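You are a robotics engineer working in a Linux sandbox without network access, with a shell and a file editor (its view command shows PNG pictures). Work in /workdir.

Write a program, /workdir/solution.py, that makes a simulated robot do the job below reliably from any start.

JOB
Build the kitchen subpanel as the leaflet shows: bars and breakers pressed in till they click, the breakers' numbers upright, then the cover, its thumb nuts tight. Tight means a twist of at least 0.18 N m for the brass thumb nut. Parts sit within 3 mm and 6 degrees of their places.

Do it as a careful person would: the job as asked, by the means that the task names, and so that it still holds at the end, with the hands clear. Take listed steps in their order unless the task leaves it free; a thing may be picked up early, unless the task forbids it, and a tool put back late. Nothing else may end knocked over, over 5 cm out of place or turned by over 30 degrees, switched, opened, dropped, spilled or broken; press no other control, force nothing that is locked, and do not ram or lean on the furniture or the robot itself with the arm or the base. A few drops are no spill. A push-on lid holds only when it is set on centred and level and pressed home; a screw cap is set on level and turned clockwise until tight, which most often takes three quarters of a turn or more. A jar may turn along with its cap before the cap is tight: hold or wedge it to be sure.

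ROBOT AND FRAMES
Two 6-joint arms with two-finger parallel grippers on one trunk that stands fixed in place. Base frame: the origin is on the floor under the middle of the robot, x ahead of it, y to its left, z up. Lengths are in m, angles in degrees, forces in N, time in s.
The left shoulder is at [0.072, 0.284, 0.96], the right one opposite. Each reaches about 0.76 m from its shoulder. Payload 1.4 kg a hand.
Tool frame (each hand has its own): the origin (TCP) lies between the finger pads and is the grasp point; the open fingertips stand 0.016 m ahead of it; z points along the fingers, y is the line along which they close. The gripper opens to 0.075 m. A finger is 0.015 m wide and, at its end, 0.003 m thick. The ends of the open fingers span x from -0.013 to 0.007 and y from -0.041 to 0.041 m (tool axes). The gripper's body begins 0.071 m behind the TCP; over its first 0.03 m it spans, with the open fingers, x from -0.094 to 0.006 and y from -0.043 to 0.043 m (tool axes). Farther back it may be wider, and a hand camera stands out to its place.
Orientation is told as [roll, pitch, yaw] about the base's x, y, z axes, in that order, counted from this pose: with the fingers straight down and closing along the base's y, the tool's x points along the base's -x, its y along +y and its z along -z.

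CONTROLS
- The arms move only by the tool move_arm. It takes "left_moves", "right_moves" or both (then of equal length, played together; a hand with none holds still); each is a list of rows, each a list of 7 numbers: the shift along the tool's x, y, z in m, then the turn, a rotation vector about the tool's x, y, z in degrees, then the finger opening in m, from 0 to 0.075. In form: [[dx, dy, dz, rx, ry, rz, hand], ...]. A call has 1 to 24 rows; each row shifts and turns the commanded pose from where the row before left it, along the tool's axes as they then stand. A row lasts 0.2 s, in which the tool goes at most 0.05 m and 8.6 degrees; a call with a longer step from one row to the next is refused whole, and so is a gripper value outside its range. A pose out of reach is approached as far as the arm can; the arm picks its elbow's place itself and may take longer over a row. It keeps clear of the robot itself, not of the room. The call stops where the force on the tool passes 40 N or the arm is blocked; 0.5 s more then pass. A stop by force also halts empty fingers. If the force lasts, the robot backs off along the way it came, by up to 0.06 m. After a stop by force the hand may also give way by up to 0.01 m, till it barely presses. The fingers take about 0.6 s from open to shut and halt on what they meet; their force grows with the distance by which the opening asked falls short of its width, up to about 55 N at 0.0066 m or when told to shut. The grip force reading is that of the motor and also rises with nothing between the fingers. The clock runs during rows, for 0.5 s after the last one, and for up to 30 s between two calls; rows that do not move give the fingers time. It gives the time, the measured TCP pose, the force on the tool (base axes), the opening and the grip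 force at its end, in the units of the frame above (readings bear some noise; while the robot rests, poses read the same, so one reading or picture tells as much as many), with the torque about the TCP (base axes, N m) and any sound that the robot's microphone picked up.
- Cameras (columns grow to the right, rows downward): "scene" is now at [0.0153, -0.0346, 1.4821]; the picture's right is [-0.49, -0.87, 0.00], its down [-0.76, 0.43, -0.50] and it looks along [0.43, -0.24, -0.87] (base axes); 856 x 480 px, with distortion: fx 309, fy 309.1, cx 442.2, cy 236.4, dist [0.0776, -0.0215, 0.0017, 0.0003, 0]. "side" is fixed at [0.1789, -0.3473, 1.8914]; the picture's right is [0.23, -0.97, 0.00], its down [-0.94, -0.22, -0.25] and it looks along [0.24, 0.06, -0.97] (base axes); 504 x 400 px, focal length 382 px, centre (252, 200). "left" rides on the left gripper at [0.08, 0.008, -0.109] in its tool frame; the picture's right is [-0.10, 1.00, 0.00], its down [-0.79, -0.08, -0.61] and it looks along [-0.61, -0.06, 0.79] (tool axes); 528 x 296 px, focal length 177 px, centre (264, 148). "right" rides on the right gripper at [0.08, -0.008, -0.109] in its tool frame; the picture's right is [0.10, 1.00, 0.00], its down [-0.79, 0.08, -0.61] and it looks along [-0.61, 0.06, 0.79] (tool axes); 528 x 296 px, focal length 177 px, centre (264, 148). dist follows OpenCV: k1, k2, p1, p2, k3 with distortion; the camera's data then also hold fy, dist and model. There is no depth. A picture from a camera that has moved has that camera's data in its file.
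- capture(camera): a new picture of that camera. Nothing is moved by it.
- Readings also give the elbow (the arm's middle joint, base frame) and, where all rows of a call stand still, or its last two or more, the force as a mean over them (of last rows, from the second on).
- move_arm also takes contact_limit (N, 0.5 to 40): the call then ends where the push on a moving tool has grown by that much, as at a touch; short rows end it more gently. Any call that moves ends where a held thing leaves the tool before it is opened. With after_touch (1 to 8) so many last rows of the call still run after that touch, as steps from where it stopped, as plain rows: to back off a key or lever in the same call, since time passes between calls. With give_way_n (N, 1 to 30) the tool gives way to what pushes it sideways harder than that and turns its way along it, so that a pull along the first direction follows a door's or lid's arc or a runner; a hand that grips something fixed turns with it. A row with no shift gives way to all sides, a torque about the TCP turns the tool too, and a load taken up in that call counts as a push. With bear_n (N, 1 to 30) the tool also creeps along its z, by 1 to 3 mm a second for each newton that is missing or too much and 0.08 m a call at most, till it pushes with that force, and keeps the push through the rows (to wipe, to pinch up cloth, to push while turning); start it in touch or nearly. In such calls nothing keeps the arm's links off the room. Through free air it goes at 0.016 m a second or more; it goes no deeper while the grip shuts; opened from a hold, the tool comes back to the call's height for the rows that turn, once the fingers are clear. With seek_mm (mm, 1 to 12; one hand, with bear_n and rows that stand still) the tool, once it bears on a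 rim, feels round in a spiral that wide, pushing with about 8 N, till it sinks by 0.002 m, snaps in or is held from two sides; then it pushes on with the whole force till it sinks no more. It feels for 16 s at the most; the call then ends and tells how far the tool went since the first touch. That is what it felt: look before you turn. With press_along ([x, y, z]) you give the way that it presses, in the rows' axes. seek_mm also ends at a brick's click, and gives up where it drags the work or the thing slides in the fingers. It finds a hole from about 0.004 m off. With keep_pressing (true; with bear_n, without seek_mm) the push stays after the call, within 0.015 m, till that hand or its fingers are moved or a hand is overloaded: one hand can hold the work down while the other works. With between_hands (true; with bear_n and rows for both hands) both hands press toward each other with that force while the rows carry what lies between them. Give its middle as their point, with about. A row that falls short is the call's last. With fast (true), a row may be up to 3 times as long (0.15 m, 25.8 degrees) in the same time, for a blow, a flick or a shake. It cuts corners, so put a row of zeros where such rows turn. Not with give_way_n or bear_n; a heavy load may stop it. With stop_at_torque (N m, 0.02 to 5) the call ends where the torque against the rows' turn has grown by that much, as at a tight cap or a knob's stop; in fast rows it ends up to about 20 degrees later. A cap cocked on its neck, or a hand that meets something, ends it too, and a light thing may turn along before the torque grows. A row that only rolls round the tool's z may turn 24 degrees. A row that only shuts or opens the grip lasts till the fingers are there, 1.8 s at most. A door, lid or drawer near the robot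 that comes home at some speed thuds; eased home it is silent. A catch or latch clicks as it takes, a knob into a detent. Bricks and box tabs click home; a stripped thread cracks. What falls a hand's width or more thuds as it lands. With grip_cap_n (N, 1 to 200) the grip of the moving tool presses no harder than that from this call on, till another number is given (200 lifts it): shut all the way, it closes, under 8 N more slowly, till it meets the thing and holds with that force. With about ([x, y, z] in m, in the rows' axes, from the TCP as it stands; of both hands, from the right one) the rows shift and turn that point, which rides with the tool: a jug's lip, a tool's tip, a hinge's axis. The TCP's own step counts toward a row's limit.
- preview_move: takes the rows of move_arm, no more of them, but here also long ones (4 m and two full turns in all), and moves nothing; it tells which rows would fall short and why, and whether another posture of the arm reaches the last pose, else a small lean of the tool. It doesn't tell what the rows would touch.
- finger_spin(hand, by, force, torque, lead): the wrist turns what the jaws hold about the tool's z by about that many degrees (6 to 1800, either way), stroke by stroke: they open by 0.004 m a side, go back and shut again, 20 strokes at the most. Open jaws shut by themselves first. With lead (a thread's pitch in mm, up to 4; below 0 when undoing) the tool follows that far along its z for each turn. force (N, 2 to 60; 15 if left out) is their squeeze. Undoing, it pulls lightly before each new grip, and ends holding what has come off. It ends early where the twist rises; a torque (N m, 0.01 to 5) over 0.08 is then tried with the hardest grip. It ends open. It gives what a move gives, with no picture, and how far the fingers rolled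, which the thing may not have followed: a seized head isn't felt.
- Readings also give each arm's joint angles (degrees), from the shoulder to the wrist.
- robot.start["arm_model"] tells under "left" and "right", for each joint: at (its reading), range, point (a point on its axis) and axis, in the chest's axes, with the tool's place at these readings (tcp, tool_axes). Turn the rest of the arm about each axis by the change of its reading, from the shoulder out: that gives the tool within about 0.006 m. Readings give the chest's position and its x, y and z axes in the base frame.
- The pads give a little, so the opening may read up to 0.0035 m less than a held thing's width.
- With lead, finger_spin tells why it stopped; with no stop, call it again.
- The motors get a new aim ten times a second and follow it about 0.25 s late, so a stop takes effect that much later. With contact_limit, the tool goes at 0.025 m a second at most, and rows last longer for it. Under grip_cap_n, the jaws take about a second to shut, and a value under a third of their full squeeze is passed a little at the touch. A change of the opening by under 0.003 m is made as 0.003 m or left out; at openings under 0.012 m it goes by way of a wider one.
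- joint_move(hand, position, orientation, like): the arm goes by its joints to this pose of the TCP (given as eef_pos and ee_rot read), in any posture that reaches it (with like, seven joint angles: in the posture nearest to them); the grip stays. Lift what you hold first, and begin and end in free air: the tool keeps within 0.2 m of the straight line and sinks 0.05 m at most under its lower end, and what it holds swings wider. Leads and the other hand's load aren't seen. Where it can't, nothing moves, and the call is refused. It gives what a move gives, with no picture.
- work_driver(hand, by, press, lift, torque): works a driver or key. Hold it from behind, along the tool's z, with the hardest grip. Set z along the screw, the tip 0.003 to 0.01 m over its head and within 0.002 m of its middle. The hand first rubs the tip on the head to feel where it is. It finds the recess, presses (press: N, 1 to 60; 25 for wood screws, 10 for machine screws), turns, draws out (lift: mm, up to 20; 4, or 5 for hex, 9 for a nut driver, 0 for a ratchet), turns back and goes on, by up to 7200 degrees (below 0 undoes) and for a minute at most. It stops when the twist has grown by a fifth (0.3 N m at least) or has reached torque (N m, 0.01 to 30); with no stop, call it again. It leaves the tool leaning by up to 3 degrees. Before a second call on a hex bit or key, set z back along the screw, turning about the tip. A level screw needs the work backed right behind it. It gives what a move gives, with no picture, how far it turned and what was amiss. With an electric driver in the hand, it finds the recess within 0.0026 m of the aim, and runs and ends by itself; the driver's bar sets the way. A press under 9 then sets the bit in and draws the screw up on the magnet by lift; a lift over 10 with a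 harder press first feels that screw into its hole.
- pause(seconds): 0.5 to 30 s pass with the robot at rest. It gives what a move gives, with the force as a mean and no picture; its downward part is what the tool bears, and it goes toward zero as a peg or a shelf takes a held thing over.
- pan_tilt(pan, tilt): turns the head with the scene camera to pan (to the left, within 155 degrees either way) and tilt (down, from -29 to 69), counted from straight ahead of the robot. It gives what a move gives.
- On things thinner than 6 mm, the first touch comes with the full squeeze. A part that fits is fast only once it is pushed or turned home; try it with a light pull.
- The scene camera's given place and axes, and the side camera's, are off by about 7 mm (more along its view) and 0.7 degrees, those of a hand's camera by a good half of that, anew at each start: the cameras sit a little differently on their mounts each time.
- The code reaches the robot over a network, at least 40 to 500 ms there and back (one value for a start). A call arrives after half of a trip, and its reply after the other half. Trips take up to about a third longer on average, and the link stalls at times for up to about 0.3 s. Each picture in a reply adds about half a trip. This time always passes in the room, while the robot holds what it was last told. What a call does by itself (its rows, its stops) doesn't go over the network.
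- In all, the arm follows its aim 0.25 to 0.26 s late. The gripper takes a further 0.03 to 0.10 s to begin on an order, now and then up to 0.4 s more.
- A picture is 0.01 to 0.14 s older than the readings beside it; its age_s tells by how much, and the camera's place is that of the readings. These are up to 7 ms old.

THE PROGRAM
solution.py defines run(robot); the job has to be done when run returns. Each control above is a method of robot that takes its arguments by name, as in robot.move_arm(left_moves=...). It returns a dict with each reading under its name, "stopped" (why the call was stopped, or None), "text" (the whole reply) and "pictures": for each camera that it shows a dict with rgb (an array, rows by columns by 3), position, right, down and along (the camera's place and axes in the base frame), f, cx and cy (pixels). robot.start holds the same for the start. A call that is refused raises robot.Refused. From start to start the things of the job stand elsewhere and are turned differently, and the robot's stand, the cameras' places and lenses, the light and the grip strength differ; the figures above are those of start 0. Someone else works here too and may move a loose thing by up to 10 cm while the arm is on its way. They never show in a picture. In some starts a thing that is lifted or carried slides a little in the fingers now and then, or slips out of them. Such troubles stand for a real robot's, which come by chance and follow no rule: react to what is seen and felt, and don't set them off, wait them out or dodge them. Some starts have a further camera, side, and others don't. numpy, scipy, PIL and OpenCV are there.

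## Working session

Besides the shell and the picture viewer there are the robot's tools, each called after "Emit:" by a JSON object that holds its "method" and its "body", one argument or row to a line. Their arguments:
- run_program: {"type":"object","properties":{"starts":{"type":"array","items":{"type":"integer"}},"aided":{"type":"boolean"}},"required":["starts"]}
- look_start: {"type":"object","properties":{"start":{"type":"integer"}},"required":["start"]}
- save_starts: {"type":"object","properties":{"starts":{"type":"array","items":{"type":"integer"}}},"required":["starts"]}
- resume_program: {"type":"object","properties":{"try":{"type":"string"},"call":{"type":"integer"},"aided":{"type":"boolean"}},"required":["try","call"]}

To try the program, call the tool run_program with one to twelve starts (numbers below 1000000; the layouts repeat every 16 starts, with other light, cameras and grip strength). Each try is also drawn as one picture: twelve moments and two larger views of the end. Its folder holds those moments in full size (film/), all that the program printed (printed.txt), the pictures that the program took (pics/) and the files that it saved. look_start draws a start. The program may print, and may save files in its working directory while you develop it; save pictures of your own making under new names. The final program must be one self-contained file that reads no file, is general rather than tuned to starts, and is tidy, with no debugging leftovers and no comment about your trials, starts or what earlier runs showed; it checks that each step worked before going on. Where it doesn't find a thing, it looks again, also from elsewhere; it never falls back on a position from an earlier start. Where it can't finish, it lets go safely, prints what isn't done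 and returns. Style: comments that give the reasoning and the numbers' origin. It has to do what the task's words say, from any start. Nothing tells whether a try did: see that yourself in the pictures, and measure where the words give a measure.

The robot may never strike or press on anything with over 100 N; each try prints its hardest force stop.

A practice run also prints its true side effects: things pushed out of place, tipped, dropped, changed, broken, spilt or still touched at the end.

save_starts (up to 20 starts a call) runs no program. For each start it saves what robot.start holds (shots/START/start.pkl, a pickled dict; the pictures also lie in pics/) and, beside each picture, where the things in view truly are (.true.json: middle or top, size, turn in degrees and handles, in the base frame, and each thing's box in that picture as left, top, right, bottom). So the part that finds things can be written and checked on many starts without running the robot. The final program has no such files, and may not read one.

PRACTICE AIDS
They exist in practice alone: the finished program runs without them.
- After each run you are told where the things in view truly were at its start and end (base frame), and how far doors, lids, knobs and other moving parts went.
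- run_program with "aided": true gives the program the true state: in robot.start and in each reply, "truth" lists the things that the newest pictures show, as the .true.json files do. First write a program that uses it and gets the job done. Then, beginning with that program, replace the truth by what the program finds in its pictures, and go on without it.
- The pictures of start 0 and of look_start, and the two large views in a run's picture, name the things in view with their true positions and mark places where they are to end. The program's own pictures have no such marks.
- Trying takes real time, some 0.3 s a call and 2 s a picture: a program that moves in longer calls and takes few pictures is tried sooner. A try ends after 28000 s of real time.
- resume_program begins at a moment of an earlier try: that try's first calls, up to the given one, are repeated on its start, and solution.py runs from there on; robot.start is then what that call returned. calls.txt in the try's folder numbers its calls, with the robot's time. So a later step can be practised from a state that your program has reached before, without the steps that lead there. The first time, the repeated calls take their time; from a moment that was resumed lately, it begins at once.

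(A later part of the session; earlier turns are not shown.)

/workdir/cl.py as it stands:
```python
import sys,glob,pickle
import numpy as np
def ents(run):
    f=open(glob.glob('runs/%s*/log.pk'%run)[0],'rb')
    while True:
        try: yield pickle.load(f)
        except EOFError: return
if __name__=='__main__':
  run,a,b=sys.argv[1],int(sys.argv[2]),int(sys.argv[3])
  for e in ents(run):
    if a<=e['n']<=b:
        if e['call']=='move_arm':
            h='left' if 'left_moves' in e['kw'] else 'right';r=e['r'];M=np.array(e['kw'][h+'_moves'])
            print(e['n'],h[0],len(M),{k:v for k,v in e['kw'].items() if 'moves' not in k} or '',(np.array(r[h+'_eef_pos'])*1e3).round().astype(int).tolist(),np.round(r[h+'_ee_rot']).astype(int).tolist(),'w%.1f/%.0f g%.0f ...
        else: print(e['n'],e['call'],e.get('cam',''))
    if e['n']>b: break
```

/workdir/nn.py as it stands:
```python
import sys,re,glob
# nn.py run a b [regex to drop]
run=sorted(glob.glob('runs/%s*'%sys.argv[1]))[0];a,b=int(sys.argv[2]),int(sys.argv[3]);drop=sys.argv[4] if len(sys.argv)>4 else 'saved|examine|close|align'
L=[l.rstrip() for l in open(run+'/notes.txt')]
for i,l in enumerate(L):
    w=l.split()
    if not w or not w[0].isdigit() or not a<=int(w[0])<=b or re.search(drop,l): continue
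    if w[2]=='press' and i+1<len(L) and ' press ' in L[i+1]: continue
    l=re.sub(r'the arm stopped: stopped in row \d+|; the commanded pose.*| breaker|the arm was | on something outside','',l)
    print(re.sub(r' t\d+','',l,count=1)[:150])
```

```bash
cd /workdir; cat src/arm.py src/room.py
```

```text
from parts import *

# Joint 1 has this much slack between motor and link.
SLACK = rad([0.15, 0, 0, 0, 0, 0])
# The joints' stiffness (N m a radian), from pressing on the bench, and how far each may jump when it breaks loose.
STIFFNESS, JUMP = np.array([85, 80, 80, 11.5, 11.5, 11]), rad([0.08, 0.3, 0.3, 0.1, 0.1, 0.1])
SUBSETS = np.indices((2,) * 6).reshape(6, -1).T.astype(bool)


def friction(q):
    """How far friction holds each joint behind its command. That of joints 2 and 4 grows with the weight they bear."""
    fore, hand = q[1] + q[2], q[1] + q[2] + q[3]
    load = 0.98 * np.sin(q[1]) + 0.54 * np.cos(fore) + 0.13 * np.sin(fore) - 0.19 * np.sin(hand)
    return rad([0.16, 0.12 + 0.5 * abs(load), 0.38, 0.17 + 0.3 * abs(np.sin(hand)), 0.35, 0.3])


class Setback(Exception):
    """A step did not go as meant; what is held has to be put down, and the bench looked at anew."""


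class Stopped(Setback):
    """The robot ended a move early."""


class Listener:
    """The robot, with a count of the latches that hold: each snaps as it takes and pops as it lets go."""

    def __init__(self, robot):
        self.robot, self.start, self.Refused, self.latched = robot, robot.start, robot.Refused, 0

    def __getattr__(self, control):
        def call(**arguments):
            reply = getattr(self.robot, control)(**arguments)
            self.latched += str(reply.get("heard")).count("snap") - str(reply.get("heard")).count("pop")
            return reply
        return call


class Arm:
    """One arm: turns its readings into true poses, and true poses into rows of move_arm."""

    def __init__(self, robot, hand):
        self.robot, self.hand, self.mount = robot, hand, mount(hand)
        # Unknown and learnt from pictures: six joint offsets and the shift of the arm's base.
        self.bias, self.doubt = np.zeros(9), np.diag(np.r_[rad([2.0] * 6), [0.015] * 3] ** 2)
        self.fix, self.play = np.eye(4), np.zeros(6)
        self.load = 0.0  # the opening at which the fingers hold something
        self.wound = np.zeros(6)  # what the command has been moved on by without the tool following
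        self.read = self.aim = reading(robot.start, hand)
        self.take(robot.start)
        self.opening = min(self.width, 0.075)

    def take(self, reply):
        read = reading(reply, self.hand)
        self.play = np.clip(self.play + read - self.read, -SLACK, SLACK)
        self.read, self.reply, self.width = read, reply, reply[self.hand + "_gripper_width"]
        self.force = np.array(reply.get(self.hand + "_mean force", reply[self.hand + "_ft_force"]))

    def joints(self):
        return self.read - self.play + self.bias[:6]

    def place(self, joints):
        return self.fix @ pose(self.bias[6:]) @ forward(self.hand, joints)

    def tool(self):
        return self.place(self.joints())

    def solve(self, T):
        return inverse(self.hand, inv(self.fix @ pose(self.bias[6:])) @ T)

    def picture(self):
        cam = Camera(self.robot, self.hand)
        cam.T = self.tool() @ self.mount
        hide_gripper(cam, self.mount, self.width)
        return cam

    def learn(self, eye, spread):
        """Kalman update of the bias from a camera pose that a picture of the box gave."""
        def expected(bias):
            return pose(bias[6:]) @ forward(self.hand, self.read - self.play + bias[:6]) @ self.mount

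        def gap(A, B):
            return np.r_[(inv(A) @ B)[:3, 3], logm(A[:3, :3].T @ B[:3, :3])]

        T = expected(self.bias)
        J = np.array([gap(T, expected(self.bias + 1e-5 * e)) / 1e-5 for e in np.eye(9)]).T
        # What constant offsets don't explain: about 1 mm and 0.2 degrees.
        S = J @ self.doubt @ J.T + spread + np.diag(np.r_[[0.001] * 3, rad([0.2] * 3)] ** 2)
        K = self.doubt @ J.T @ np.linalg.inv(S)
        self.bias, self.doubt = self.bias + K @ gap(T, eye), self.doubt - K @ S @ K.T

    def believe(self, eye):
        """Takes a camera pose seen in a picture as the truth for the moves close by."""
        fix = eye @ inv(self.tool() @ self.mount) @ self.fix
        # Rebuilt from its angles, since rounding errors would grow from picture to picture.
        self.fix = pose(fix[:3, 3], expm(logm(fix[:3, :3])))

    def rows(self, joints, shift, turn):
        """How many rows of this shift (m) and turn (degrees) each step between the joint angles takes."""
        T = forward(self.hand, joints)
        D = inv(T[:-1]) @ T[1:]
        return np.maximum(np.linalg.norm(D[:, :3, 3], axis=1) / shift, np.linalg.norm(logm(D[:, :3, :3]), axis=1) / rad(turn))

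    def follow(self, joints, speed=0.2, touch=False, bend=0.0, turning=37, **options):
        """Runs through true joint angles at this speed (m/s) and turning (degrees/s) at most.

        With touch, the way may end against something."""
        way = np.array([self.joints()] + list(joints))
        fine = np.concatenate([way[:1]] + [np.linspace(a, b, 25)[1:] for a, b in zip(way, way[1:])])
        # Near full stretch a short step of the tool is a long one of the elbow, which then overshoots.
        elbow = np.abs(np.diff(fine[:, 2])) / rad(5 if touch else 9)
        rows = np.r_[0, np.cumsum(np.maximum(self.rows(fine, 0.2 * speed, 0.2 * turning), elbow) + 1e-9)]
        marks = np.linspace(0, rows[-1], int(rows[-1]) + 2)
        way = np.stack([np.interp(marks, rows, column) for column in fine.T], 1)
        # Each moving joint is led by its friction and slack; one that is to stay keeps its command, if that is in bounds.
        lead, aims, band = np.zeros(6), [self.aim], friction(self.read)
        for k in range(1, len(way)):
            step = way[min(k + 1, len(way) - 1)] - way[k - 1]
            lead = np.where(np.abs(step) > rad(0.06), np.sign(step), lead)
            stay = self.read + np.clip(self.aim - self.read, -band, band) + way[k] - way[0]
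            aims.append(bend + np.where(lead == 0, stay, way[k] - self.bias[:6] + lead * (friction(way[k]) + SLACK)))
        self.drive(aims, lead, touch, **options)
        self.wound = np.zeros(6)

    def drive(self, aims, lead, touch=False, **options):
        """Runs the aims, and then works out where the command stands: it drifts by about 0.3 mm per root of mm moved."""
        before = self.read
        self.command(aims, **options)
        band, moved = friction(self.read), self.read - before
        # In free air each joint is inside its friction band, and one that has moved as it was led is near the edge.
        lag = np.clip(aims[-1] - self.read, -band, band)
        lag += 0.6 * (moved * lead > rad(0.12)) * (lead * band - lag)
        self.aim = aims[-1] if touch else self.read + lag
        self.wound = self.wound + aims[-1] - self.aim

    def command(self, aims, shift=0.048, **options):
        """Sends joint aims as rows, split to stay within this shift and within what move_arm takes (0.05 m, 8.6 degrees)."""
        pieces = self.rows(np.array(aims), shift, 8.3).astype(int) + 1
        T = forward(self.hand, np.concatenate([aims[:1]] + [np.linspace(a, b, n + 1)[1:] for a, b, n in zip(aims, aims[1:], pieces)]))
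        self.send([[*D[:3, 3], *np.degrees(logm(D[:3, :3])), self.opening] for D in inv(T[:-1]) @ T[1:]], **options)

    def send(self, moves, **options):
        for k in range(0, len(moves), 24):
            self.take(self.robot.move_arm(**{self.hand + "_moves": np.array(moves[k:k + 24], float).tolist()}, **options))
            stop = self.reply["stopped"] or next((key for key in self.reply if "out of reach" in key), None)
            if stop:
                self.aim = self.read
                raise Stopped(stop)
            if self.width < self.load - 0.004:
                raise Setback("the fingers lost their hold")

    def line(self, *poses, speed=0.1, touch=False, bend=0.0):
        """Moves the tool along straight lines through true poses."""
        steps, start = [], self.tool()
        for T in poses:
            shift, turn = T[:3, 3] - start[:3, 3], logm(start[:3, :3].T @ T[:3, :3])
            n = int(max(np.linalg.norm(shift) / 0.01, np.linalg.norm(turn) / rad(4))) + 1
            steps += [pose(start[:3, 3] + shift * k / n, start[:3, :3] @ expm(turn * k / n)) for k in range(1, n + 1)]
            start = T
        self.follow(self.solve(np.array(steps))[0], speed, touch, bend)

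    def nudge(self, J, want):
        """One short move by want, to which the joints add J per radian. Returns what it was expected to bring.

        Turning a joint round takes its command through the friction band, and that way adds drift. So of all subsets
        of the joints the one with the least expected miss moves."""
        band, shifts, best = friction(self.read), jacobian(self.hand, self.read)[:3], (np.inf,)
        for subset in SUBSETS[1:]:
            A = J * subset
            step = np.linalg.solve(A.T @ A + 1e-4 * np.eye(6), A.T @ want)
            lead = np.sign(step) * subset
            extra = subset * (lead * (band + SLACK) - self.play - self.aim + self.read)
            cost = ((J @ step - want) ** 2).sum() + 2e-4 * min(np.linalg.norm(shifts @ (step + extra)), 0.02)
            cost += ((0.2 * J * extra) ** 2 + (A * JUMP) ** 2).sum()
            if cost < best[0]:
                best = cost, step, extra, lead
        self.drive(np.linspace(self.aim, self.aim + best[1] + best[2], 3), best[3])
        return J @ best[1]

    def settle(self, T, within, about, height=0.25, turn=0.04, tries=4):
        """Short moves till a point of the tool is where it would be at T. Returns the miss that is left.

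        Joint 2 has by far the most friction, so a miss along its arc counts only by the factor height, a turn by turn."""
        J, weights = jacobian(self.hand, self.joints(), about), np.diag([1, 1, height, turn, turn, turn])
        weights[:2, 2] = -J[:2, 1] / J[2, 1]
        if tries and np.linalg.norm(weights @ offset(self.tool(), T, about)) > 0.008:
            self.line(T)
        miss = weights @ offset(self.tool(), T, about)
        for _ in range(tries):
            if np.linalg.norm(miss) < within:
                break
            before, expected = miss, self.nudge(weights @ J, miss)
            miss = weights @ offset(self.tool(), T, about)
            if (before - miss) @ expected > 0.35 * expected @ expected:
                self.wound = np.zeros(6)
            elif (np.abs(self.wound) > 2 * friction(self.read) + rad(0.3)).any():
                # More than friction holds the arm back: it touches something.
                self.aim = self.aim + self.wound
                self.relax()
                break
        return np.linalg.norm(miss)

    def over(self, T, height, about):
        """The pose from which joint 2 alone lowers a point of the tool by this height to where it is at T."""
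        joints = self.solve(T)[0]
        joints[1] += height / jacobian(self.hand, joints, about)[2, 1]
        return self.place(joints)

    def bend(self, force, about):
        """How far the command has to lie beyond the joints for a point of the tool to bear with this force."""
        return np.asarray(force, float) @ jacobian(self.hand, self.joints(), about)[:3] / STIFFNESS

    def lower(self, T, about):
        """Sinks by joint 2 alone till a point of the tool is as low as at T, or bears on something. Returns the readings due.

        It isn't known how much of its friction band the command has yet to cross, so no step is longer than the way left."""
        lever, band, arm_moves = jacobian(self.hand, self.joints(), about)[2, 1], friction(self.read)[1], False
        for _ in range(5):
            left, aim = offset(self.tool(), T, about)[2] / lever, self.aim.copy()
            if left < rad(0.1):
                break
            aim[1] += left
            self.command([self.aim, aim, aim], 0.006)
            share = 1 - offset(self.tool(), T, about)[2] / lever / left
            stuck, arm_moves = arm_moves and share < 0.4, arm_moves or share * left > rad(0.15)
            if arm_moves:
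                aim[1] = self.read[1] + band if share > 0.6 else max(aim[1], self.read[1] + band)
            self.aim = aim
            if stuck or aim[1] > self.read[1] + 3 * band:
                break
        return self.read + np.eye(6)[1] * offset(self.tool(), T, about)[2] / lever

    def towards(self, T, about, free):
        """The tool's pose after those shifts of a point and turns (base axes) towards pose T for which free is 1."""
        miss, point = offset(self.tool(), T, about) * free, apply(self.tool(), about)
        return pose(point + miss[:3], expm(miss[3:])) @ pose(-point) @ self.tool()

    def slide(self, poses, about, free):
        """Moves on in touch through the poses. Each step adds all that is missing to the command, which makes up for rubbing."""
        for T in poses:
            aim = self.aim + self.solve(self.towards(T, about, free))[0] - self.joints()
            self.command([self.aim, aim], 0.004)
            self.aim = aim

    def push(self, forces, about, joints, speed=0.05):
        """Sets the command off from these joint readings so that a point of the tool bears with each of the forces in turn."""
        aims = list(joints + self.bend(np.atleast_2d(forces), about) + friction(joints) * np.eye(6)[1])
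        self.command([self.aim] + aims + aims[-1:] * 2, 0.2 * speed)
        self.aim = aims[-1]

    def relax(self):
        """Takes the command back to where the tool is, so that it doesn't spring when it comes free."""
        band = friction(self.read) / 2
        self.drive([self.aim, self.read + np.clip(self.aim - self.read, -band, band)], np.zeros(6), True)
        self.wound = np.zeros(6)

    def grip(self, opening, **options):
        self.opening, self.load = float(np.clip(opening, 0, 0.075)), 0.0
        self.send([[0] * 6 + [self.opening]], **options)
from arm import *

BENCH = 0.73
# What stands round the box on the bench, as keep-out volumes in the box's frame: the shelf with its leaflets and posts,
# the bottle, the tap, the cartons.
FURNISHINGS = [block("bench", (200, 450), 950, (88, 450)), block("bench", (200, 250), (-265, -220), (0, 90)),
               block("bench", (200, 250), (355, 400), (0, 90)), block("bench", (-80, -40), (-520, -480), (0, 74)),
               block("bench", (-100, 20), (-700, -580), (0, 20)), block("bench", (-70, 160), (-670, -610), (0, 175)),
               block("bench", (-170, 85), (465, 530), (0, 28))]
BENCH_FRONT = -0.245
# The robot's own platform and mast, in the base frame.
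TRUNK = [block("bench", (-200, 165), 430, (0, 950)), block("bench", (-100, 50), 50, (950, 1600))]
BOX_SOLID = frame("steel", 100, 150, (0, RIM), 3) + [block("steel", 80, 135, (0, 27.5))] + [
    b for x, y in STUDS for b in (block("steel", (x - 15, x + 15), (y - 15, y + 15), (RIM - 2, RIM)), disc("tin", x, y, 3, (RIM, STUD_TIP)))]


def gripper_balls():
    """Balls that fill the shut gripper: x, y, z, radius (tool frame), and the share of the opening by which each moves."""
    balls = []
    for z in np.array([14.6, 11, 7, 1, -7, -16, -27, -40, -53]) / 1000:
        x1, thick = (np.interp(-z, -FINGER[:, 0], FINGER[:, k]) for k in (2, 3))
        # What a finger touches things with is its convex hull, whose back edge runs straight from tip to root.
        x0, r = np.interp(-z, (-0.016, 0.052), (-0.006, -0.092)), thick / 2
        for side in (-1, 1):
            xs = np.linspace(x0 + 1.4 * r, x1 - r, int((x1 - x0 - thick) / max(0.009, 1.7 * r)) + 2)
            balls += [(x, side * r, z, r, side / 2) for x in xs]
            balls += [(x0 + 0.004, side * y, z, 0.0025, side / 2) for y in (0.0025, thick - 0.0025) if r > 0.004]
    # The body, its motor, the wrist and the camera on its stick, each with 3 mm to spare: they are placed less exactly.
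    balls += [(x, y, -0.086, 0.019, 0) for x in (-0.079, -0.056, -0.032, -0.009) for y in (-0.028, 0, 0.028)]
    balls += [(x, y, z, 0.007, 0) for x in (-0.091, 0.003) for y in (-0.041, 0.041) for z in (-0.074, -0.098)]
    balls += [(-CRANK, 0, -0.125, 0.04, 0), (-CRANK, 0, -HAND, 0.043, 0), (0.08, 0, -0.112, 0.025, 0),
              (0.048, 0, -0.12, 0.018, 0), (0.015, 0, -0.12, 0.018, 0)]
    return np.array(balls)


GRIPPER = gripper_balls()


def hand_balls(opening):
    """The gripper's balls (x, y, z, radius) at this opening, or at each of several."""
    return GRIPPER[:, :4] + np.multiply.outer(opening, GRIPPER[:, 4:] * (0, 1, 0, 0))


def hand_gap(T, opening, solids):
    """The least gap between the gripper and the solids, for each of the tool poses."""
    return clearance(apply(T, hand_balls(opening)[..., :3]), GRIPPER[:, 3], solids)


def up(T, height):
    return pose((0, 0, height)) @ T


def back(T, distance):
    return T @ pose((0, 0, -distance))


def lattice(low, high, step):
    """Points that fill a block, its faces included, at most a step apart."""
    return np.stack(np.meshgrid(*[np.linspace(a, b, int((b - a) / step) + 2) for a, b in zip(low, high)]), -1).reshape(-1, 3)


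def clearance(P, radii, solids, most=0.03):
    """Per row of P (rows, balls, 3): the least gap between its balls and the solids, given as (blocks, pose)."""
    flat, r = P.reshape(-1, 3).astype(np.float32), np.tile(radii.astype(np.float32), len(P))
    gap = np.full(len(flat), most, np.float32)
    x, y, z = (np.ascontiguousarray(flat[:, k]) for k in range(3))
    sole, wide = z - r - most, radii.max() + most
    for blocks, T in solids:
        lo, hi = np.array([b[0] for b in blocks]), np.array([b[1] for b in blocks])
        mid, half = apply(T, (lo.min(0) + hi.max(0)) / 2), np.abs(T[:3, :3]) @ (hi.max(0) - lo.min(0)) / 2
        near = np.nonzero((sole < mid[2] + half[2]) & (np.abs(y - np.float32(mid[1])) < half[1] + wide))[0]
        near = near[np.abs(x[near] - mid[0]) < half[0] + r[near] + most]
        if len(near):
            Q = apply(inv(T), flat[near]).T.astype(np.float32)
            least = gap[near] + r[near]
            for a, b in zip(lo.astype(np.float32), hi.astype(np.float32)):
                d = np.maximum(a[:, None] - Q, Q - b[:, None])
                least = np.minimum(least, np.sqrt((np.maximum(d, 0) ** 2).sum(0)) + np.minimum(d.max(0), 0))
            gap[near] = least - r[near]
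    return gap.reshape(P.shape[:2]).min(1)


def link_balls(arm, joints):
    """Centres of balls of 0.04 m round the forearm and the wrist's first link."""
    frames = chain(arm.hand, joints)
    elbow, knuckle, wrist = (frames[k][..., :3, 3] + arm.bias[6:] for k in (2, 3, 4))
    return np.stack([elbow, (elbow + knuckle) / 2, (elbow + 3 * knuckle) / 4, knuckle, (knuckle + wrist) / 2], -2)


def strain(joints, spare, care=1.0):
    """A cost for postures near a joint's end or at full stretch; infinite where the arm can't work with that much care."""
    margin = np.minimum(joints - LOW, HIGH - joints).min(-1)
    cost = np.maximum(1 - margin / rad(15), 0) ** 2 + 2 * np.maximum(1 - spare / 0.045, 0) ** 2 + 8 * np.maximum(1 - spare / 0.016, 0) ** 2
    return np.where((margin > care * rad(4)) & (spare > care * 0.005) & (np.abs(joints[..., 0]) < rad(80)), cost, np.inf)


def route(arm, start, goal, solids, balls):
    """Joint waypoints from the start to the goal that keep the balls (tool frame) and the links clear, or None."""
    def survey_way(way):
        """Along joint angles: the gaps, and how far the balls have gone."""
        P = apply(arm.place(way), balls[:, :3])
        gap = np.minimum(clearance(P, balls[:, 3], solids), clearance(link_balls(arm, way), np.full(5, 0.04), solids))
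        return gap, np.r_[0, np.cumsum(np.linalg.norm(np.diff(P, axis=0), axis=2).max(1))]

    def toll(gap, wanted, least):
        """25 mm of room are wanted, since the arm trails its command; near its ends a way may be as tight as they are."""
        return 200 * np.maximum(np.minimum(wanted, 0.025) - gap, 0) + 2000 * np.maximum(min(least, 0.008) - 0.001 - gap, 0)

    def exits(q):
        """Straight ways out from a posture, each with its least cost: up, towards the arm's base, and back along the fingers."""
        T, inward, lengths = arm.place(q), -np.array([np.cos(q[0]), np.sin(q[0]), 0]), np.arange(0, 0.26, 0.0125)
        found = [(0.0, 0.0, [q])]
        for way in (np.array([0, 0, 1]), inward + (0, 0, 1), inward + (0, 0, 0.2), -T[:3, 2]):
            poses = pose(np.outer(lengths, way / np.linalg.norm(way))) @ T
            # The way is drawn in where it is beyond the reach, and the hand tilts where the wrist ends.
            for _ in range(3):
                poses = pose(np.outer(np.maximum(np.minimum(0.02, lengths / 4) - arm.solve(poses)[1], 0), inward)) @ poses
            joints = np.clip(arm.solve(poses)[0], np.minimum(LOW + rad(4), q), np.maximum(HIGH - rad(4), q))
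            gap, gone = survey_way(joints)
            tolls = np.maximum.accumulate(toll(gap, gap[0] + 0.2 * gone, gap[0]))
            found += [(5 * gone[k] + tolls[k], 5 * gone[k], list(joints[:k + 1:2])) for k in (2, 4, 6, 10, 14, 20)]
        return found

    outs, ins, best = exits(start), exits(goal), (np.inf, None)
    pairs = [(max(a[0] + b[1], a[1] + b[0]), a[1] + b[1], a[2] + b[2][::-1]) for a in outs for b in ins]
    for least, length, marks in sorted(pairs, key=lambda pair: pair[0])[:200]:
        if least >= best[0] - 0.1:
            break
        gap, gone = survey_way(np.concatenate([np.linspace(p, q, int(np.abs(q - p).max() / 0.03) + 2) for p, q in zip(marks, marks[1:])]))
        cost = length + toll(gap, np.minimum(gap[0] + 0.2 * gone, gap[-1] + 0.2 * (gone[-1] - gone)), min(gap[0], gap[-1])).max()
        if cost < best[0] and gap.min() > min(gap[0], gap[-1], 0) - 0.003:
            best = cost, marks[1:]
    return best[1]
```

```bash
cd /workdir; cat src/parts.py src/grips.py src/hand.py src/shapes.py
```

```text
from hand import *

# The box, measured in close pictures (mm). Its frame: middle of its foot, x away from the robot, y to the left.
PITCH, TRAY_FLOOR, POCKET_FLOOR, RIM, STUD_TIP = 25.4, 14, 24, 62, 78
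STUDS = [(x, y) for x in (82, -82) for y in (132, -132)]
POCKETS = [(68, 0, 50), (-68, 58, 35), (-68, -58, 35)]  # middle, and half the length of its bar


def box_blocks():
    blocks = frame("steel", 100, 150, (0, RIM), 3)
    blocks += [block("floor", 97, 147, (0, 3)), block("black", 43, 131.6, (3, TRAY_FLOOR))]
    blocks += frame("black", 43, 131.6, (TRAY_FLOOR, 17.5), 4.4) + frame("black", 43, 131.6, (17.5, 20.3), 0.6)
    for x, y in STUDS:
        sx, sy = np.sign(x), np.sign(y)
        blocks += [block("steel", (67 * sx, 97 * sx), (117 * sy, 147 * sy), (RIM - 2, RIM)), disc("tin", x, y, 2.8, (RIM, STUD_TIP))]
    for x, y, half in POCKETS:
        xs, ys = (x - 10.8, x + 10.8), (y - half - 4, y + half + 4)
        blocks += [block("black", xs, ys, (3, POCKET_FLOOR))]
        blocks += frame("black", xs, ys, (POCKET_FLOOR, 24.6), 3.3) + frame("black", xs, ys, (24.6, 27.5), 0.6)
    blocks += [block("copper", (3.8, 24.2), 125.4, (TRAY_FLOOR, TRAY_FLOOR + 0.3))]
    return blocks + [block("copper", 22.5, (y - 0.8, y + 0.8), (TRAY_FLOOR, 26.7)) for y in (np.arange(10) - 4.5) * PITCH]


BOX = Shape(box_blocks(), 0.004)
NOSE = 61  # the height of a breaker's coloured top


def breaker_blocks(paint, poles):
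    """A breaker in its own frame: middle of its foot, x from the toggle towards the number."""
    half, toggle = poles * PITCH / 2 - 0.4, 5.3 + (poles - 1) * PITCH / 2
    return [block("body", 38, half, (0, 45)), block(paint, 20, half, (45, NOSE)), block("black", (-12.8, -5.6), toggle, (NOSE, 69))] + [
        disc("brass", -29, (k - (poles - 1) / 2) * PITCH, 3.5, (45, 45.5)) for k in range(poles)]


def bar_blocks(paint, screw, half):
    """A bar along y, with a screw on top and a hole across every 10 mm."""
    ys = np.arange(10 - half, half, 10)
    return [block("black", 7, half, (0, 7.8)), block(paint, 7, half, (7.8, 24))] + [disc(screw, 0, y, 3.4, (24, 26)) for y in ys] + [
        block("hole", 7.1, (y - 2.1, y + 2.1), (13.7, 17.9), 0) for y in ys]


def cover_blocks():
    blocks = [block("steel", (22.3 * s, 100 * s), 150, (0, 2)) for s in (-1, 1)]
    blocks += [block("steel", 22.3, (128.7 * s, 150 * s), (0, 2)) for s in (-1, 1)]
    blocks += [block("body", (34.5 * s, 45.5 * s), 24.5, (2, 19.5)) for s in (-1, 1)]
    blocks += [block("yellow", (58, 88), 55, (2, 2.1)), block("white", (-88, -58), 55, (2, 2.1))]
    return blocks + [disc("bench", x, y, 3.8, (2, 2.1)) for x, y in STUDS]


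def nut_blocks():
    return [disc("nut", 0, 0, 8, (0, 3.6)), disc("nut", 0, 0, 13, (3.6, 15)), disc("hole", 0, 0, 3.3, (15, 15.1))]
from room import *

# The place on a pad that grips: the middle of its last 10 mm.
PAD = np.array([-0.001, 0, 0.011])
FINGERS = GRIPPER[(GRIPPER[:, 4] != 0) & (GRIPPER[:, 2] > 0)]


def grips(axis, width, bites, risk=0.0, fitting=False, step=10):
    """Grasps that close along one of a part's axes with the pads at the bites (mm), from all round that axis.

    Each is (tool pose in the part's frame, width, risk, whether the part may be fitted with it).
    For fitting, a bite's height is that of the fingers' lowest point, since that is what must clear the neighbours."""
    y, first = np.eye(3)[axis], -np.eye(3)[0 if axis == 2 else 2]
    turns = [np.c_[np.cross(s * y, z), s * y, z] for z in rot(axis, rad(np.arange(0, 360, step))) @ first for s in (1, -1)]
    tools = [pose(np.array(bite) / 1000 - R @ PAD, R) for bite in bites for R in turns]
    if fitting:
        tools = [up(T, -(((FINGERS[:, :3] - PAD) @ T[2, :3]) - FINGERS[:, 3]).min()) for T in tools if T[2, 2] < -0.45]
    return [(T, width / 1000, risk, fitting) for T in tools]


class Kind:
    """A kind of part: its shape, the ways it rests on the bench, and the ways to hold it."""

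    def __init__(self, blocks, rests, grasps, alike=1, step=0.002):
        self.shape = Shape(blocks, step)
        self.blocks = [b for b in blocks if np.prod(b[1] - b[0]) > 5e-7]  # for collisions: without labels and screws
        low, high = np.min([b[0] for b in self.blocks], 0), np.max([b[1] for b in self.blocks], 0)
        self.middle, self.size = (low + high) / 2, high - low
        self.rests = np.array([pose((0, 0, np.abs(R[2]) @ self.size / 2) - R @ self.middle, R) for R, _ in rests])
        self.fees = np.array([fee for _, fee in rests])
        self.turns = pose((0, 0, 0), rot(2, np.arange(alike) * 2 * np.pi / alike))
        tools, widths, risks, final = (np.array(v) for v in zip(*grasps))
        # With the jaws 2.5 mm off the part's faces, all else of the part has to be 2 mm from the gripper.
        keep = hand_gap(tools, widths + 0.005, [(self.blocks, np.eye(4))]) > 0.002
        clear = np.array([self.above_bench(T, tools, widths) for T in self.rests])
        keep &= clear.any(0)
        self.tools, self.widths, self.risks, self.final, self.clear = tools[keep], widths[keep], risks[keep], final[keep], clear[:, keep]
        self.outline = np.unique(np.concatenate([lattice(lo, hi, 0.015) for lo, hi, *_ in self.blocks]).round(3), axis=0)
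        self.centre = np.average([(lo + hi) / 2 for lo, hi, *_ in self.blocks], 0, [np.prod(hi - lo) for lo, hi, *_ in self.blocks])

    def rest(self, T):
        """The number of the way to rest that a pose (or each of several) comes nearest to."""
        return (T[..., 2, :3] @ self.rests[:, 2, :3].T).argmax(-1)

    def resting(self, T):
        """Whether it lies flat on the bench at this pose."""
        return np.abs((T - up(self.rests[self.rest(T)], BENCH))[2] / (1, 1, 1, 0.04)).max() < 0.03

    def alike(self, poses, T):
        """Which of the poses face the same way as T, to 50 degrees."""
        return np.einsum("nij,kij->nk", poses[:, :3, :3], (T @ self.turns)[:, :3, :3]).max(1) > 1 + 2 * np.cos(rad(50))

    def footprint(self, rest):
        """Points, in the part's frame, that cover what it stands over when it rests so, 8 mm above the bench."""
        P = apply(self.rests[rest], np.concatenate([lattice(lo, hi, 0.018) for lo, hi, *_ in self.blocks]))
        return apply(inv(self.rests[rest]), np.unique((P * (1, 1, 0) + (0, 0, 0.008)).round(3), axis=0))

    @staticmethod
    def above_bench(T, tools, widths):
        """Which grasps of a part resting at T point downward and keep the gripper off the bench."""
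        tools = T @ tools
        return ((apply(tools, hand_balls(widths)[..., :3])[..., 2] - GRIPPER[:, 3]).min(1) > 0.0015) & (tools[:, 2, 2] < -0.2)


# Ways to rest, each with the planner's fee for putting a part down so (infinite: it is only found so).
UPRIGHT = [(np.eye(3), 0.0)]
ON_SIDE = [(rot(0, rad(a)), 0.0) for a in (90, -90)]


def breaker(paint, poles):
    width, sides = poles * PITCH - 0.8, (0,) if poles == 1 else (-13, 0, 13)
    # Fitted by the number's half of the nose, shallow enough that the neighbours stop the fingers only 10 mm short.
    grasps = grips(1, width, [(7, 0, 51.5)], 0, True) + grips(1, width, [(x, 0, 32) for x in (-25, 25)], 0.2, step=15)
    grasps += grips(0, 40, [(0, y, 55) for y in sides], 0.1)
    grasps += grips(2, 45, [(x, y, 22.5) for x in (-31, 31) for y in sides], 0.2)
    return Kind(breaker_blocks(paint, poles), UPRIGHT + ON_SIDE + [(rot(1, rad(a)), 0.2) for a in (90, -90)], grasps)


def bar(paint, screw, half):
    grasps = [g for y in (0, 0.45, -0.45) + (0.8, -0.8) * (half > 36) for g in grips(0, 14, [(0, y * half, 12)], abs(y), True)]
    grasps += grips(0, 14, [(0, s * half / 2, 12) for s in (-1, 1)], 0.1)
    grasps += grips(2, 24, [(x, s * 0.6 * half, 12) for x in (-2.5, 2.5) for s in (-1, 0, 1)], 0.1)
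    if half < 36:
        grasps += grips(1, 2 * half, [(x, 0, 14) for x in (-2.5, 2.5)], 0.8)
    rests = UPRIGHT + [(rot(1, rad(a)), 0.0) for a in (90, -90)] + [(rot(0, rad(a)), 0.5) for a in (90, -90)]
    return Kind(bar_blocks(paint, screw, half), rests, grasps, 2)


KINDS = {"ground bar": bar("brass", "green", 50), "neutral bar": bar("tin", "tin", 35), "green breaker": breaker("green", 2),
         **{paint + " breaker": breaker(paint, 1) for paint in ("red", "blue", "white")},
         "cover": Kind(cover_blocks(), UPRIGHT, grips(0, 11, [(x, 0, 5) for x in (-40, 40)], 0, True, 5), step=0.004),
         "thumb nut": Kind(nut_blocks(), UPRIGHT, grips(1, 26, [(0, 0, 3.5)], 0, True, 5), 24, 0.0015)}
from edges import *

# A finger from tip to root: z, its x span and its thickness (tool axes, m), measured in pictures of the gripper.
FINGER = np.array([(16, -6, 5.5, 2.6), (5, -15.5, 6, 4.4), (-10, -29, 6, 7.8), (-25, -42, 6, 12.8), (-45, -62, 6, 22),
                   (-58, -80, 6, 29), (-72, -94, 6, 29)]) / 1000
# A finger's outline as its own camera sees it: up the inner edge, over the tip, down the outer edge (x, y from the pad, z).
OUTLINE = np.array([(-42.2, 1.8, -25), (-28.7, 0.8, -10), (-15.4, 0, 5), (-5.8, 0, 15), (4.4, 0.2, 16), (5.5, 2.5, 15.5),
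                    (5.6, 4.3, 6), (4.6, 7.3, -8), (5.8, 12.6, -25)]) / 1000
EYE = np.array([0.08, 0, -0.109])  # about where a hand's camera sits


def mount(hand):
    """The hand camera's nominal pose in the tool frame."""
    s = 1 if hand == "right" else -1
    u, _, v = np.linalg.svd([[0.0975 * s, -0.787, -0.6093], [0.9952, 0.077 * s, 0.0597 * s], [0, -0.612, 0.7908]])
    return pose(EYE - (0, 0.008 * s, 0), u @ v)


def hide_gripper(cam, to_tool, width):
    """Marks the pixels that the gripper covers in its own camera's picture."""
    mask, back = np.zeros((cam.h, cam.w), np.uint8), inv(to_tool)
    solids = [[(x, y, z) for x in (-0.094, 0.006) for y in (-0.045, 0.045) for z in (-0.068, -0.1)],
              [(x, y, z) for x in (-0.094, 0.006) for y in (-width / 2 - 0.029, 0.047 - width / 2) for z in (-0.058, -0.072)]]
    for side in (-1, 1):
        rings = [[(x, side * (width / 2 + y), z) for x in (x0, x1) for y in (0, thick)] for z, x0, x1, thick in FINGER]
        solids += [a + b for a, b in zip(rings, rings[1:])]
    for corners in solids:
        cv2.fillConvexPoly(mask, cv2.convexHull(cam.pixels(apply(back, corners)).round().astype(np.int32)), 1)
    mask[235:] = 1
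    cam.hidden = cv2.dilate(mask, np.ones((5, 5), np.uint8)).astype(np.float32)


def true_mount(hand, cams, width):
    """The camera's true pose in the tool frame. The fingers are what stays put and dark over its pictures."""
    grey = np.sort([cam.rgb.mean(2, dtype=np.float32) for cam in cams], 0)[len(cams) // 2:].mean(0)
    along = np.array([np.linspace(a, b, 11) for a, b in zip(OUTLINE, OUTLINE[1:])]) + (0, width / 2, 0)
    P, ahead = along[:, 1::2].reshape(-1, 3), along[:, 2::2].reshape(-1, 3)
    P, tangent = np.r_[P, P * (1, -1, 1)], np.r_[ahead - P, (P - ahead) * (1, -1, 1)] * 0.01
    nominal, x, spread = mount(hand), np.zeros(6), np.array([0.004] * 3 + [0.003] * 3)

    def pixels(points, x):
        return cams[0].pixels(apply(inv(nominal @ twist(x)), points))

    normal = (pixels(P + tangent, x) - pixels(P, x))[:, ::-1] * (1, -1)
    normal /= np.linalg.norm(normal, axis=1, keepdims=True)
    # First the best of all shifts up to 13 mm, on a blurred picture; then least squares on the sharp one.
    shifts = np.stack(np.meshgrid(*[np.arange(-9, 10) * 0.0015] * 3), -1).reshape(-1, 1, 3)
    uv, soft = cams[0].pixels(apply(inv(nominal), P) - shifts), cv2.GaussianBlur(np.log(grey + 20), (0, 0), 1.2)
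    x[:3] = shifts[np.tanh(3 * (sample(soft, uv + 1.5 * normal) - sample(soft, uv - 1.5 * normal))).sum(1).argmax(), 0]
    for reach in (3, 2, 2, 2):
        uv, s = pixels(P, x), np.arange(-reach, reach + 0.1, 0.25)
        at = uv[:, None] + s[:, None] * normal[:, None]
        rise = sample(grey, at + 0.7 * normal[:, None]) - sample(grey, at - 0.7 * normal[:, None])
        top = np.maximum(rise - 0.5 * rise.max(1, keepdims=True), 0)
        miss = (top * s).sum(1) / (top.sum(1) + 1e-9)
        w = np.clip(rise.max(1) / 20, 0, 1) ** 2 / (0.5 ** 2 + miss ** 2)
        J = np.array([((pixels(P, x + 1e-5 * e) - uv) * normal).sum(1) / 1e-5 for e in np.eye(6)]).T
        x += np.linalg.solve(J.T @ (J * w[:, None]) + np.diag(spread ** -2), J.T @ (w * miss) - x / spread ** 2)
    return nominal @ twist(x)
from cam import *

# Each paint's colour (RGB) on a top face and on a side face: medians over many pictures, scaled to one bench colour.
PAINT = dict(bench=((128, 107, 84), (70, 58, 45)), steel=((161, 159, 159), (82, 80, 79)), floor=((91, 90, 90), (45, 45, 45)),
             black=((82, 78, 77), (32, 29, 28)), body=((90, 86, 84), (38, 34, 30)), hole=((50, 45, 38), (25, 22, 20)),
             red=((192, 82, 76), (84, 30, 24)), blue=((88, 120, 176), (36, 46, 68)), green=((104, 154, 106), (38, 59, 35)),
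             white=((220, 213, 207), (99, 92, 84)), tin=((198, 194, 192), (84, 73, 61)), brass=((190, 151, 74), (74, 51, 21)),
             copper=((193, 115, 72), (58, 24, 11)), yellow=((227, 183, 58), (100, 80, 25)), nut=((190, 151, 74), (74, 51, 21)))
PAINTS = list(PAINT)
COLOURS = np.array(list(PAINT.values()), float)


def lit(paint, up):
    """The colour of a paint on faces whose normals point upward by so much."""
    return COLOURS[paint, 1] + (COLOURS[paint, 0] - COLOURS[paint, 1]) * np.maximum(up, 0)[:, None]


def block(paint, x, y, z, axis=-1):
    """A box by its spans in mm (one number: that far either way); with axis, the cylinder inside it."""
    spans = np.array([(-s, s) if np.isscalar(s) else sorted(s) for s in (x, y, z)]) / 1000
    return spans[:, 0], spans[:, 1], PAINTS.index(paint), axis


def disc(paint, x, y, r, z):
    return block(paint, (x - r, x + r), (y - r, y + r), z, 2)


def frame(paint, x, y, z, width):
    """Four blocks that make a rim with these outer spans."""
    (x0, x1), (y0, y1) = [(-s, s) if np.isscalar(s) else sorted(s) for s in (x, y)]
    return [block(paint, (x0, x0 + width), (y0, y1), z), block(paint, (x1 - width, x1), (y0, y1), z),
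            block(paint, (x0 + width, x1 - width), (y0, y0 + width), z),
            block(paint, (x0 + width, x1 - width), (y1 - width, y1), z)]


class Shape:
    """A rigid thing made of blocks, with points along the edges that a camera can see."""

    def __init__(self, blocks, step=0.003):
        self.lo, self.hi, self.paint, self.axis = (np.array(v) for v in zip(*blocks))
        self.low, self.high = self.lo.min(0), self.hi.max(0)
        points, tangents, across, owner = [], [], [], []
        for n, (lo, hi, _, axis) in enumerate(blocks):
            for k in range(3) if axis < 0 else [axis]:
                i, j = (k + 1) % 3, (k + 2) % 3
                I, J, K = np.eye(3)[[i, j, k]]
                if axis < 0:
                    count = int((hi[k] - lo[k]) / step + 0.25)
                    rows = [(a * I + b * J + (lo[k] + (hi[k] - lo[k]) * (m + 0.5) / count) * K, K, I)
                            for m in range(count) for a in (lo[i], hi[i]) for b in (lo[j], hi[j])]
                else:
                    r, mid = (hi[i] - lo[i]) / 2, (lo + hi) / 2 * (1 - K)
                    turns = np.linspace(0, 2 * np.pi, max(8, int(2 * np.pi * r / step)), endpoint=False)
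                    rows = [(mid + r * (np.cos(a) * I + np.sin(a) * J) + h * K, np.cos(a) * J - np.sin(a) * I, K)
                            for a in turns for h in ([lo[k], hi[k]] if hi[k] - lo[k] > 0.0012 else [hi[k]])]
                for p, t, u in rows:
                    points.append(p), tangents.append(t), across.append(u), owner.append(n)
        P, D, U = np.array(points), np.array(tangents), np.array(across)
        # An edge is real where the four quadrants around it are neither all filled nor one flat face of one paint.
        V = np.cross(D, U)
        q = np.array([self.paint_at(P + 4e-5 * (a * U + b * V)) for a, b in ((1, 1), (1, -1), (-1, -1), (-1, 1))])
        flat = ((q[0] == q[1]) & (q[2] == q[3])) | ((q[0] == q[3]) & (q[1] == q[2]))
        keep = ~flat & (q < 0).any(0)
        keep &= np.isin(np.arange(len(P)), np.unique(np.c_[P * 2000, np.abs(D) * 9].round(), axis=0, return_index=True)[1])
        self.points, self.tangents, self.owner = P[keep], D[keep], np.array(owner)[keep]

    def paint_at(self, P):
        out = np.full(len(P), -1)
        for lo, hi, paint, axis in zip(self.lo, self.hi, self.paint, self.axis):
            u = np.abs(2 * P - lo - hi) / (hi - lo)
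            inside = (u < 1).all(1)
            if axis >= 0:
                inside &= (u * u).sum(1) - u[:, axis] ** 2 < 1
            out[inside] = paint
        return out

    def edges(self, eye):
        """Edge points with their directions, and the outlines of upright cylinders as seen from eye."""
        P, D, owner = [self.points], [self.tangents], [self.owner]
        for n in np.nonzero((self.axis == 2) & (self.hi[:, 2] - self.lo[:, 2] > 0.004))[0]:
            lo, hi = self.lo[n], self.hi[n]
            mid, r = (lo + hi) / 2, (hi[0] - lo[0]) / 2
            d = eye[:2] - mid[:2]
            half = np.arccos(min(1.0, r / np.linalg.norm(d)))
            for a in np.arctan2(d[1], d[0]) + np.array([-half, half]):
                z = np.arange(lo[2] + 0.002, hi[2] - 0.001, 0.002)
                P.append(np.c_[np.tile(mid[:2] + r * np.array([np.cos(a), np.sin(a)]), (len(z), 1)), z])
                D.append(np.tile([0.0, 0, 1], (len(z), 1))), owner.append(np.full(len(z), n))
        return np.concatenate(P), np.concatenate(D), np.concatenate(owner)

    def cast(self, origin, rays):
        """Per ray: the distance to the first block, its paint and the normal there."""
        dist, paint, normal = np.full(len(rays), np.inf), np.full(len(rays), -1), np.zeros(rays.shape)
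        w = 1 / np.where(np.abs(rays) < 1e-9, 1e-9, rays)
        a, b = (self.low - origin) * w, (self.high - origin) * w
        near = np.nonzero(np.maximum(np.minimum(a, b).max(1), 0) < np.maximum(a, b).min(1))[0]
        if not len(near):
            return dist, paint, normal
        d, w = rays[near], w[near]
        a, b = (self.lo - origin)[:, None] * w, (self.hi - origin)[:, None] * w
        enter, leave = np.minimum(a, b), np.maximum(a, b)
        for n in np.nonzero(self.axis >= 0)[0]:
            ij = [k for k in range(3) if k != self.axis[n]]
            o, r = (origin - (self.lo[n] + self.hi[n]) / 2)[ij], (self.hi[n] - self.lo[n])[ij[0]] / 2
            A, B = (d[:, ij] ** 2).sum(1) + 1e-12, d[:, ij] @ o
            root = B * B - A * (o @ o - r * r)
            s = np.where(root > 0, np.sqrt(np.abs(root)), -1.0)
            enter[n][:, ij], leave[n][:, ij] = ((-B - s) / A)[:, None], ((-B + s) / A)[:, None]
        t = np.maximum(np.maximum(enter[..., 0], enter[..., 1]), enter[..., 2])
        t[(t > np.minimum(np.minimum(leave[..., 0], leave[..., 1]), leave[..., 2])) | (t < 0)] = np.inf
        first, rows = t.argmin(0), np.arange(len(near))
        face = enter[first, rows].argmax(1)
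        dist[near], paint[near] = t[first, rows], self.paint[first]
        normal[near, face] = -np.sign(d[rows, face])
        return dist, paint, normal


def cast(origin, rays, things, bench):
    """Casts rays into (shape, pose) pairs on the bench: distance, paint, upward part of the normal, index of the thing."""
    dist = np.where(rays[:, 2] < 0, (bench - 0.002 - origin[2]) / np.minimum(rays[:, 2], -1e-9), 9.0)
    paint, up, which = np.zeros(len(rays), int), np.ones(len(rays)), np.full(len(rays), -1)
    for k, (shape, T) in enumerate(things):
        t, p, n = shape.cast((origin - T[:3, 3]) @ T[:3, :3], rays @ T[:3, :3])
        hit = t < dist
        dist[hit], paint[hit], up[hit], which[hit] = t[hit], p[hit], n[hit] @ T[2, :3], k
    return dist, paint, up, which
```

```bash
cd /workdir; ls runs | tail -12; python nn.py 045_start124 70 100 | cut -c1-230; python cl.py 045_start124 84 98 | cut -c1-260
```

```text
044_start94
045_start112
045_start114
045_start115
045_start116
045_start119
045_start120
045_start121
045_start122
045_start123
045_start124
045_start125
70 watch [5.8 -1.9 27.9 -3.9 -2.1 -0.4] held 0.60 [0.8 -0.1 0.5 -0.3 -2.8 0.4]  1405 0.75 T[0.2 0.1 -0.3]
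73 watch [-1.7 -1.7 -0.6 -0.2 -0.3 0.3] held 0.57 [0.9 -0.0 0.6 -0.2 -2.9 0.3]  1282 0.68 T[-0.2 -1.1 0.1]
78 watch [-0.9 -0.3 1.3 1.3 0.1 -0.0] held 0.58 [0.8 0.1 0.7 -0.0 -2.4 0.1]  1293 0.68 T[-0.1 -1.2 0.3]
83 watch [0.9 -0.9 0.1 1.1 0.5 0.6] held 0.57 [0.8 0.0 0.6 -0.1 -2.4 0.1]  1306 0.69 T[-0.1 -0.6 0.5]
90 worked [2.3 -2.4 2.7 0.2]
91 watch [0.5 -0.3 3.0 0.5 1.1 1.2] held 0.61 [0.7 -0.0 0.5 -0.1 -1.8 0.1]  1245 0.67 T[-0.1 -0.5 0.4]
93 fingertip cost 7.1 [-2 0 24] -20
96 seated [-3.8 0.1 -3.9 0.4 0.5 0.4] [0.63 0.33 0.31] [0.34 0.23 0.23] True left lean 36 T[0.7 -1.1 2.9]
84 l 4  [611, -2, 799] [-20, 27, 81] w13.6/0 g55 F [0, 0, 0]  
85 l 3  [610, -1, 796] [-20, 27, 81] w13.6/0 g55 F [-2, 1, 2]  
86 l 12  [610, 5, 790] [-18, 28, 83] w13.6/0 g56 F [-3, 0, 6]  
87 l 9  [607, -2, 792] [-18, 28, 82] w13.6/0 g55 F [1, 4, 5]  
88 l 9  [610, 6, 790] [-18, 28, 83] w13.6/0 g55 F [4, -3, 5]  
89 l 6  [608, 1, 791] [-18, 28, 82] w13.6/0 g56 F [-1, 1, 6]  
90 l 1  [608, 0, 793] [-18, 29, 82] w13.6/0 g55 F [-6, 2, 1]  
91 capture left
92 l 1  [608, -1, 794] [-18, 29, 82] w28.4/29 g1 F [0, 0, 0]  
93 l 5  [603, 14, 846] [-19, 29, 82] w28.4/29 g0 F [6, -2, -1]  
94 l 1  [603, 15, 846] [-19, 29, 82] w9.0/8 g0 F [4, -2, -1]  
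95 l 18  [613, -6, 823] [-3, -40, -20] w9.0/8 g0 F [-11, 6, 0]  
96 capture left
97 l 2  [613, -4, 808] [-2, -39, -20] w9.0/8 g0 F [1, -1, -1]  
98 l 2  [609, -5, 805] [-2, -38, -19] w9.0/8 g0 F [8, -4, 0]  
```

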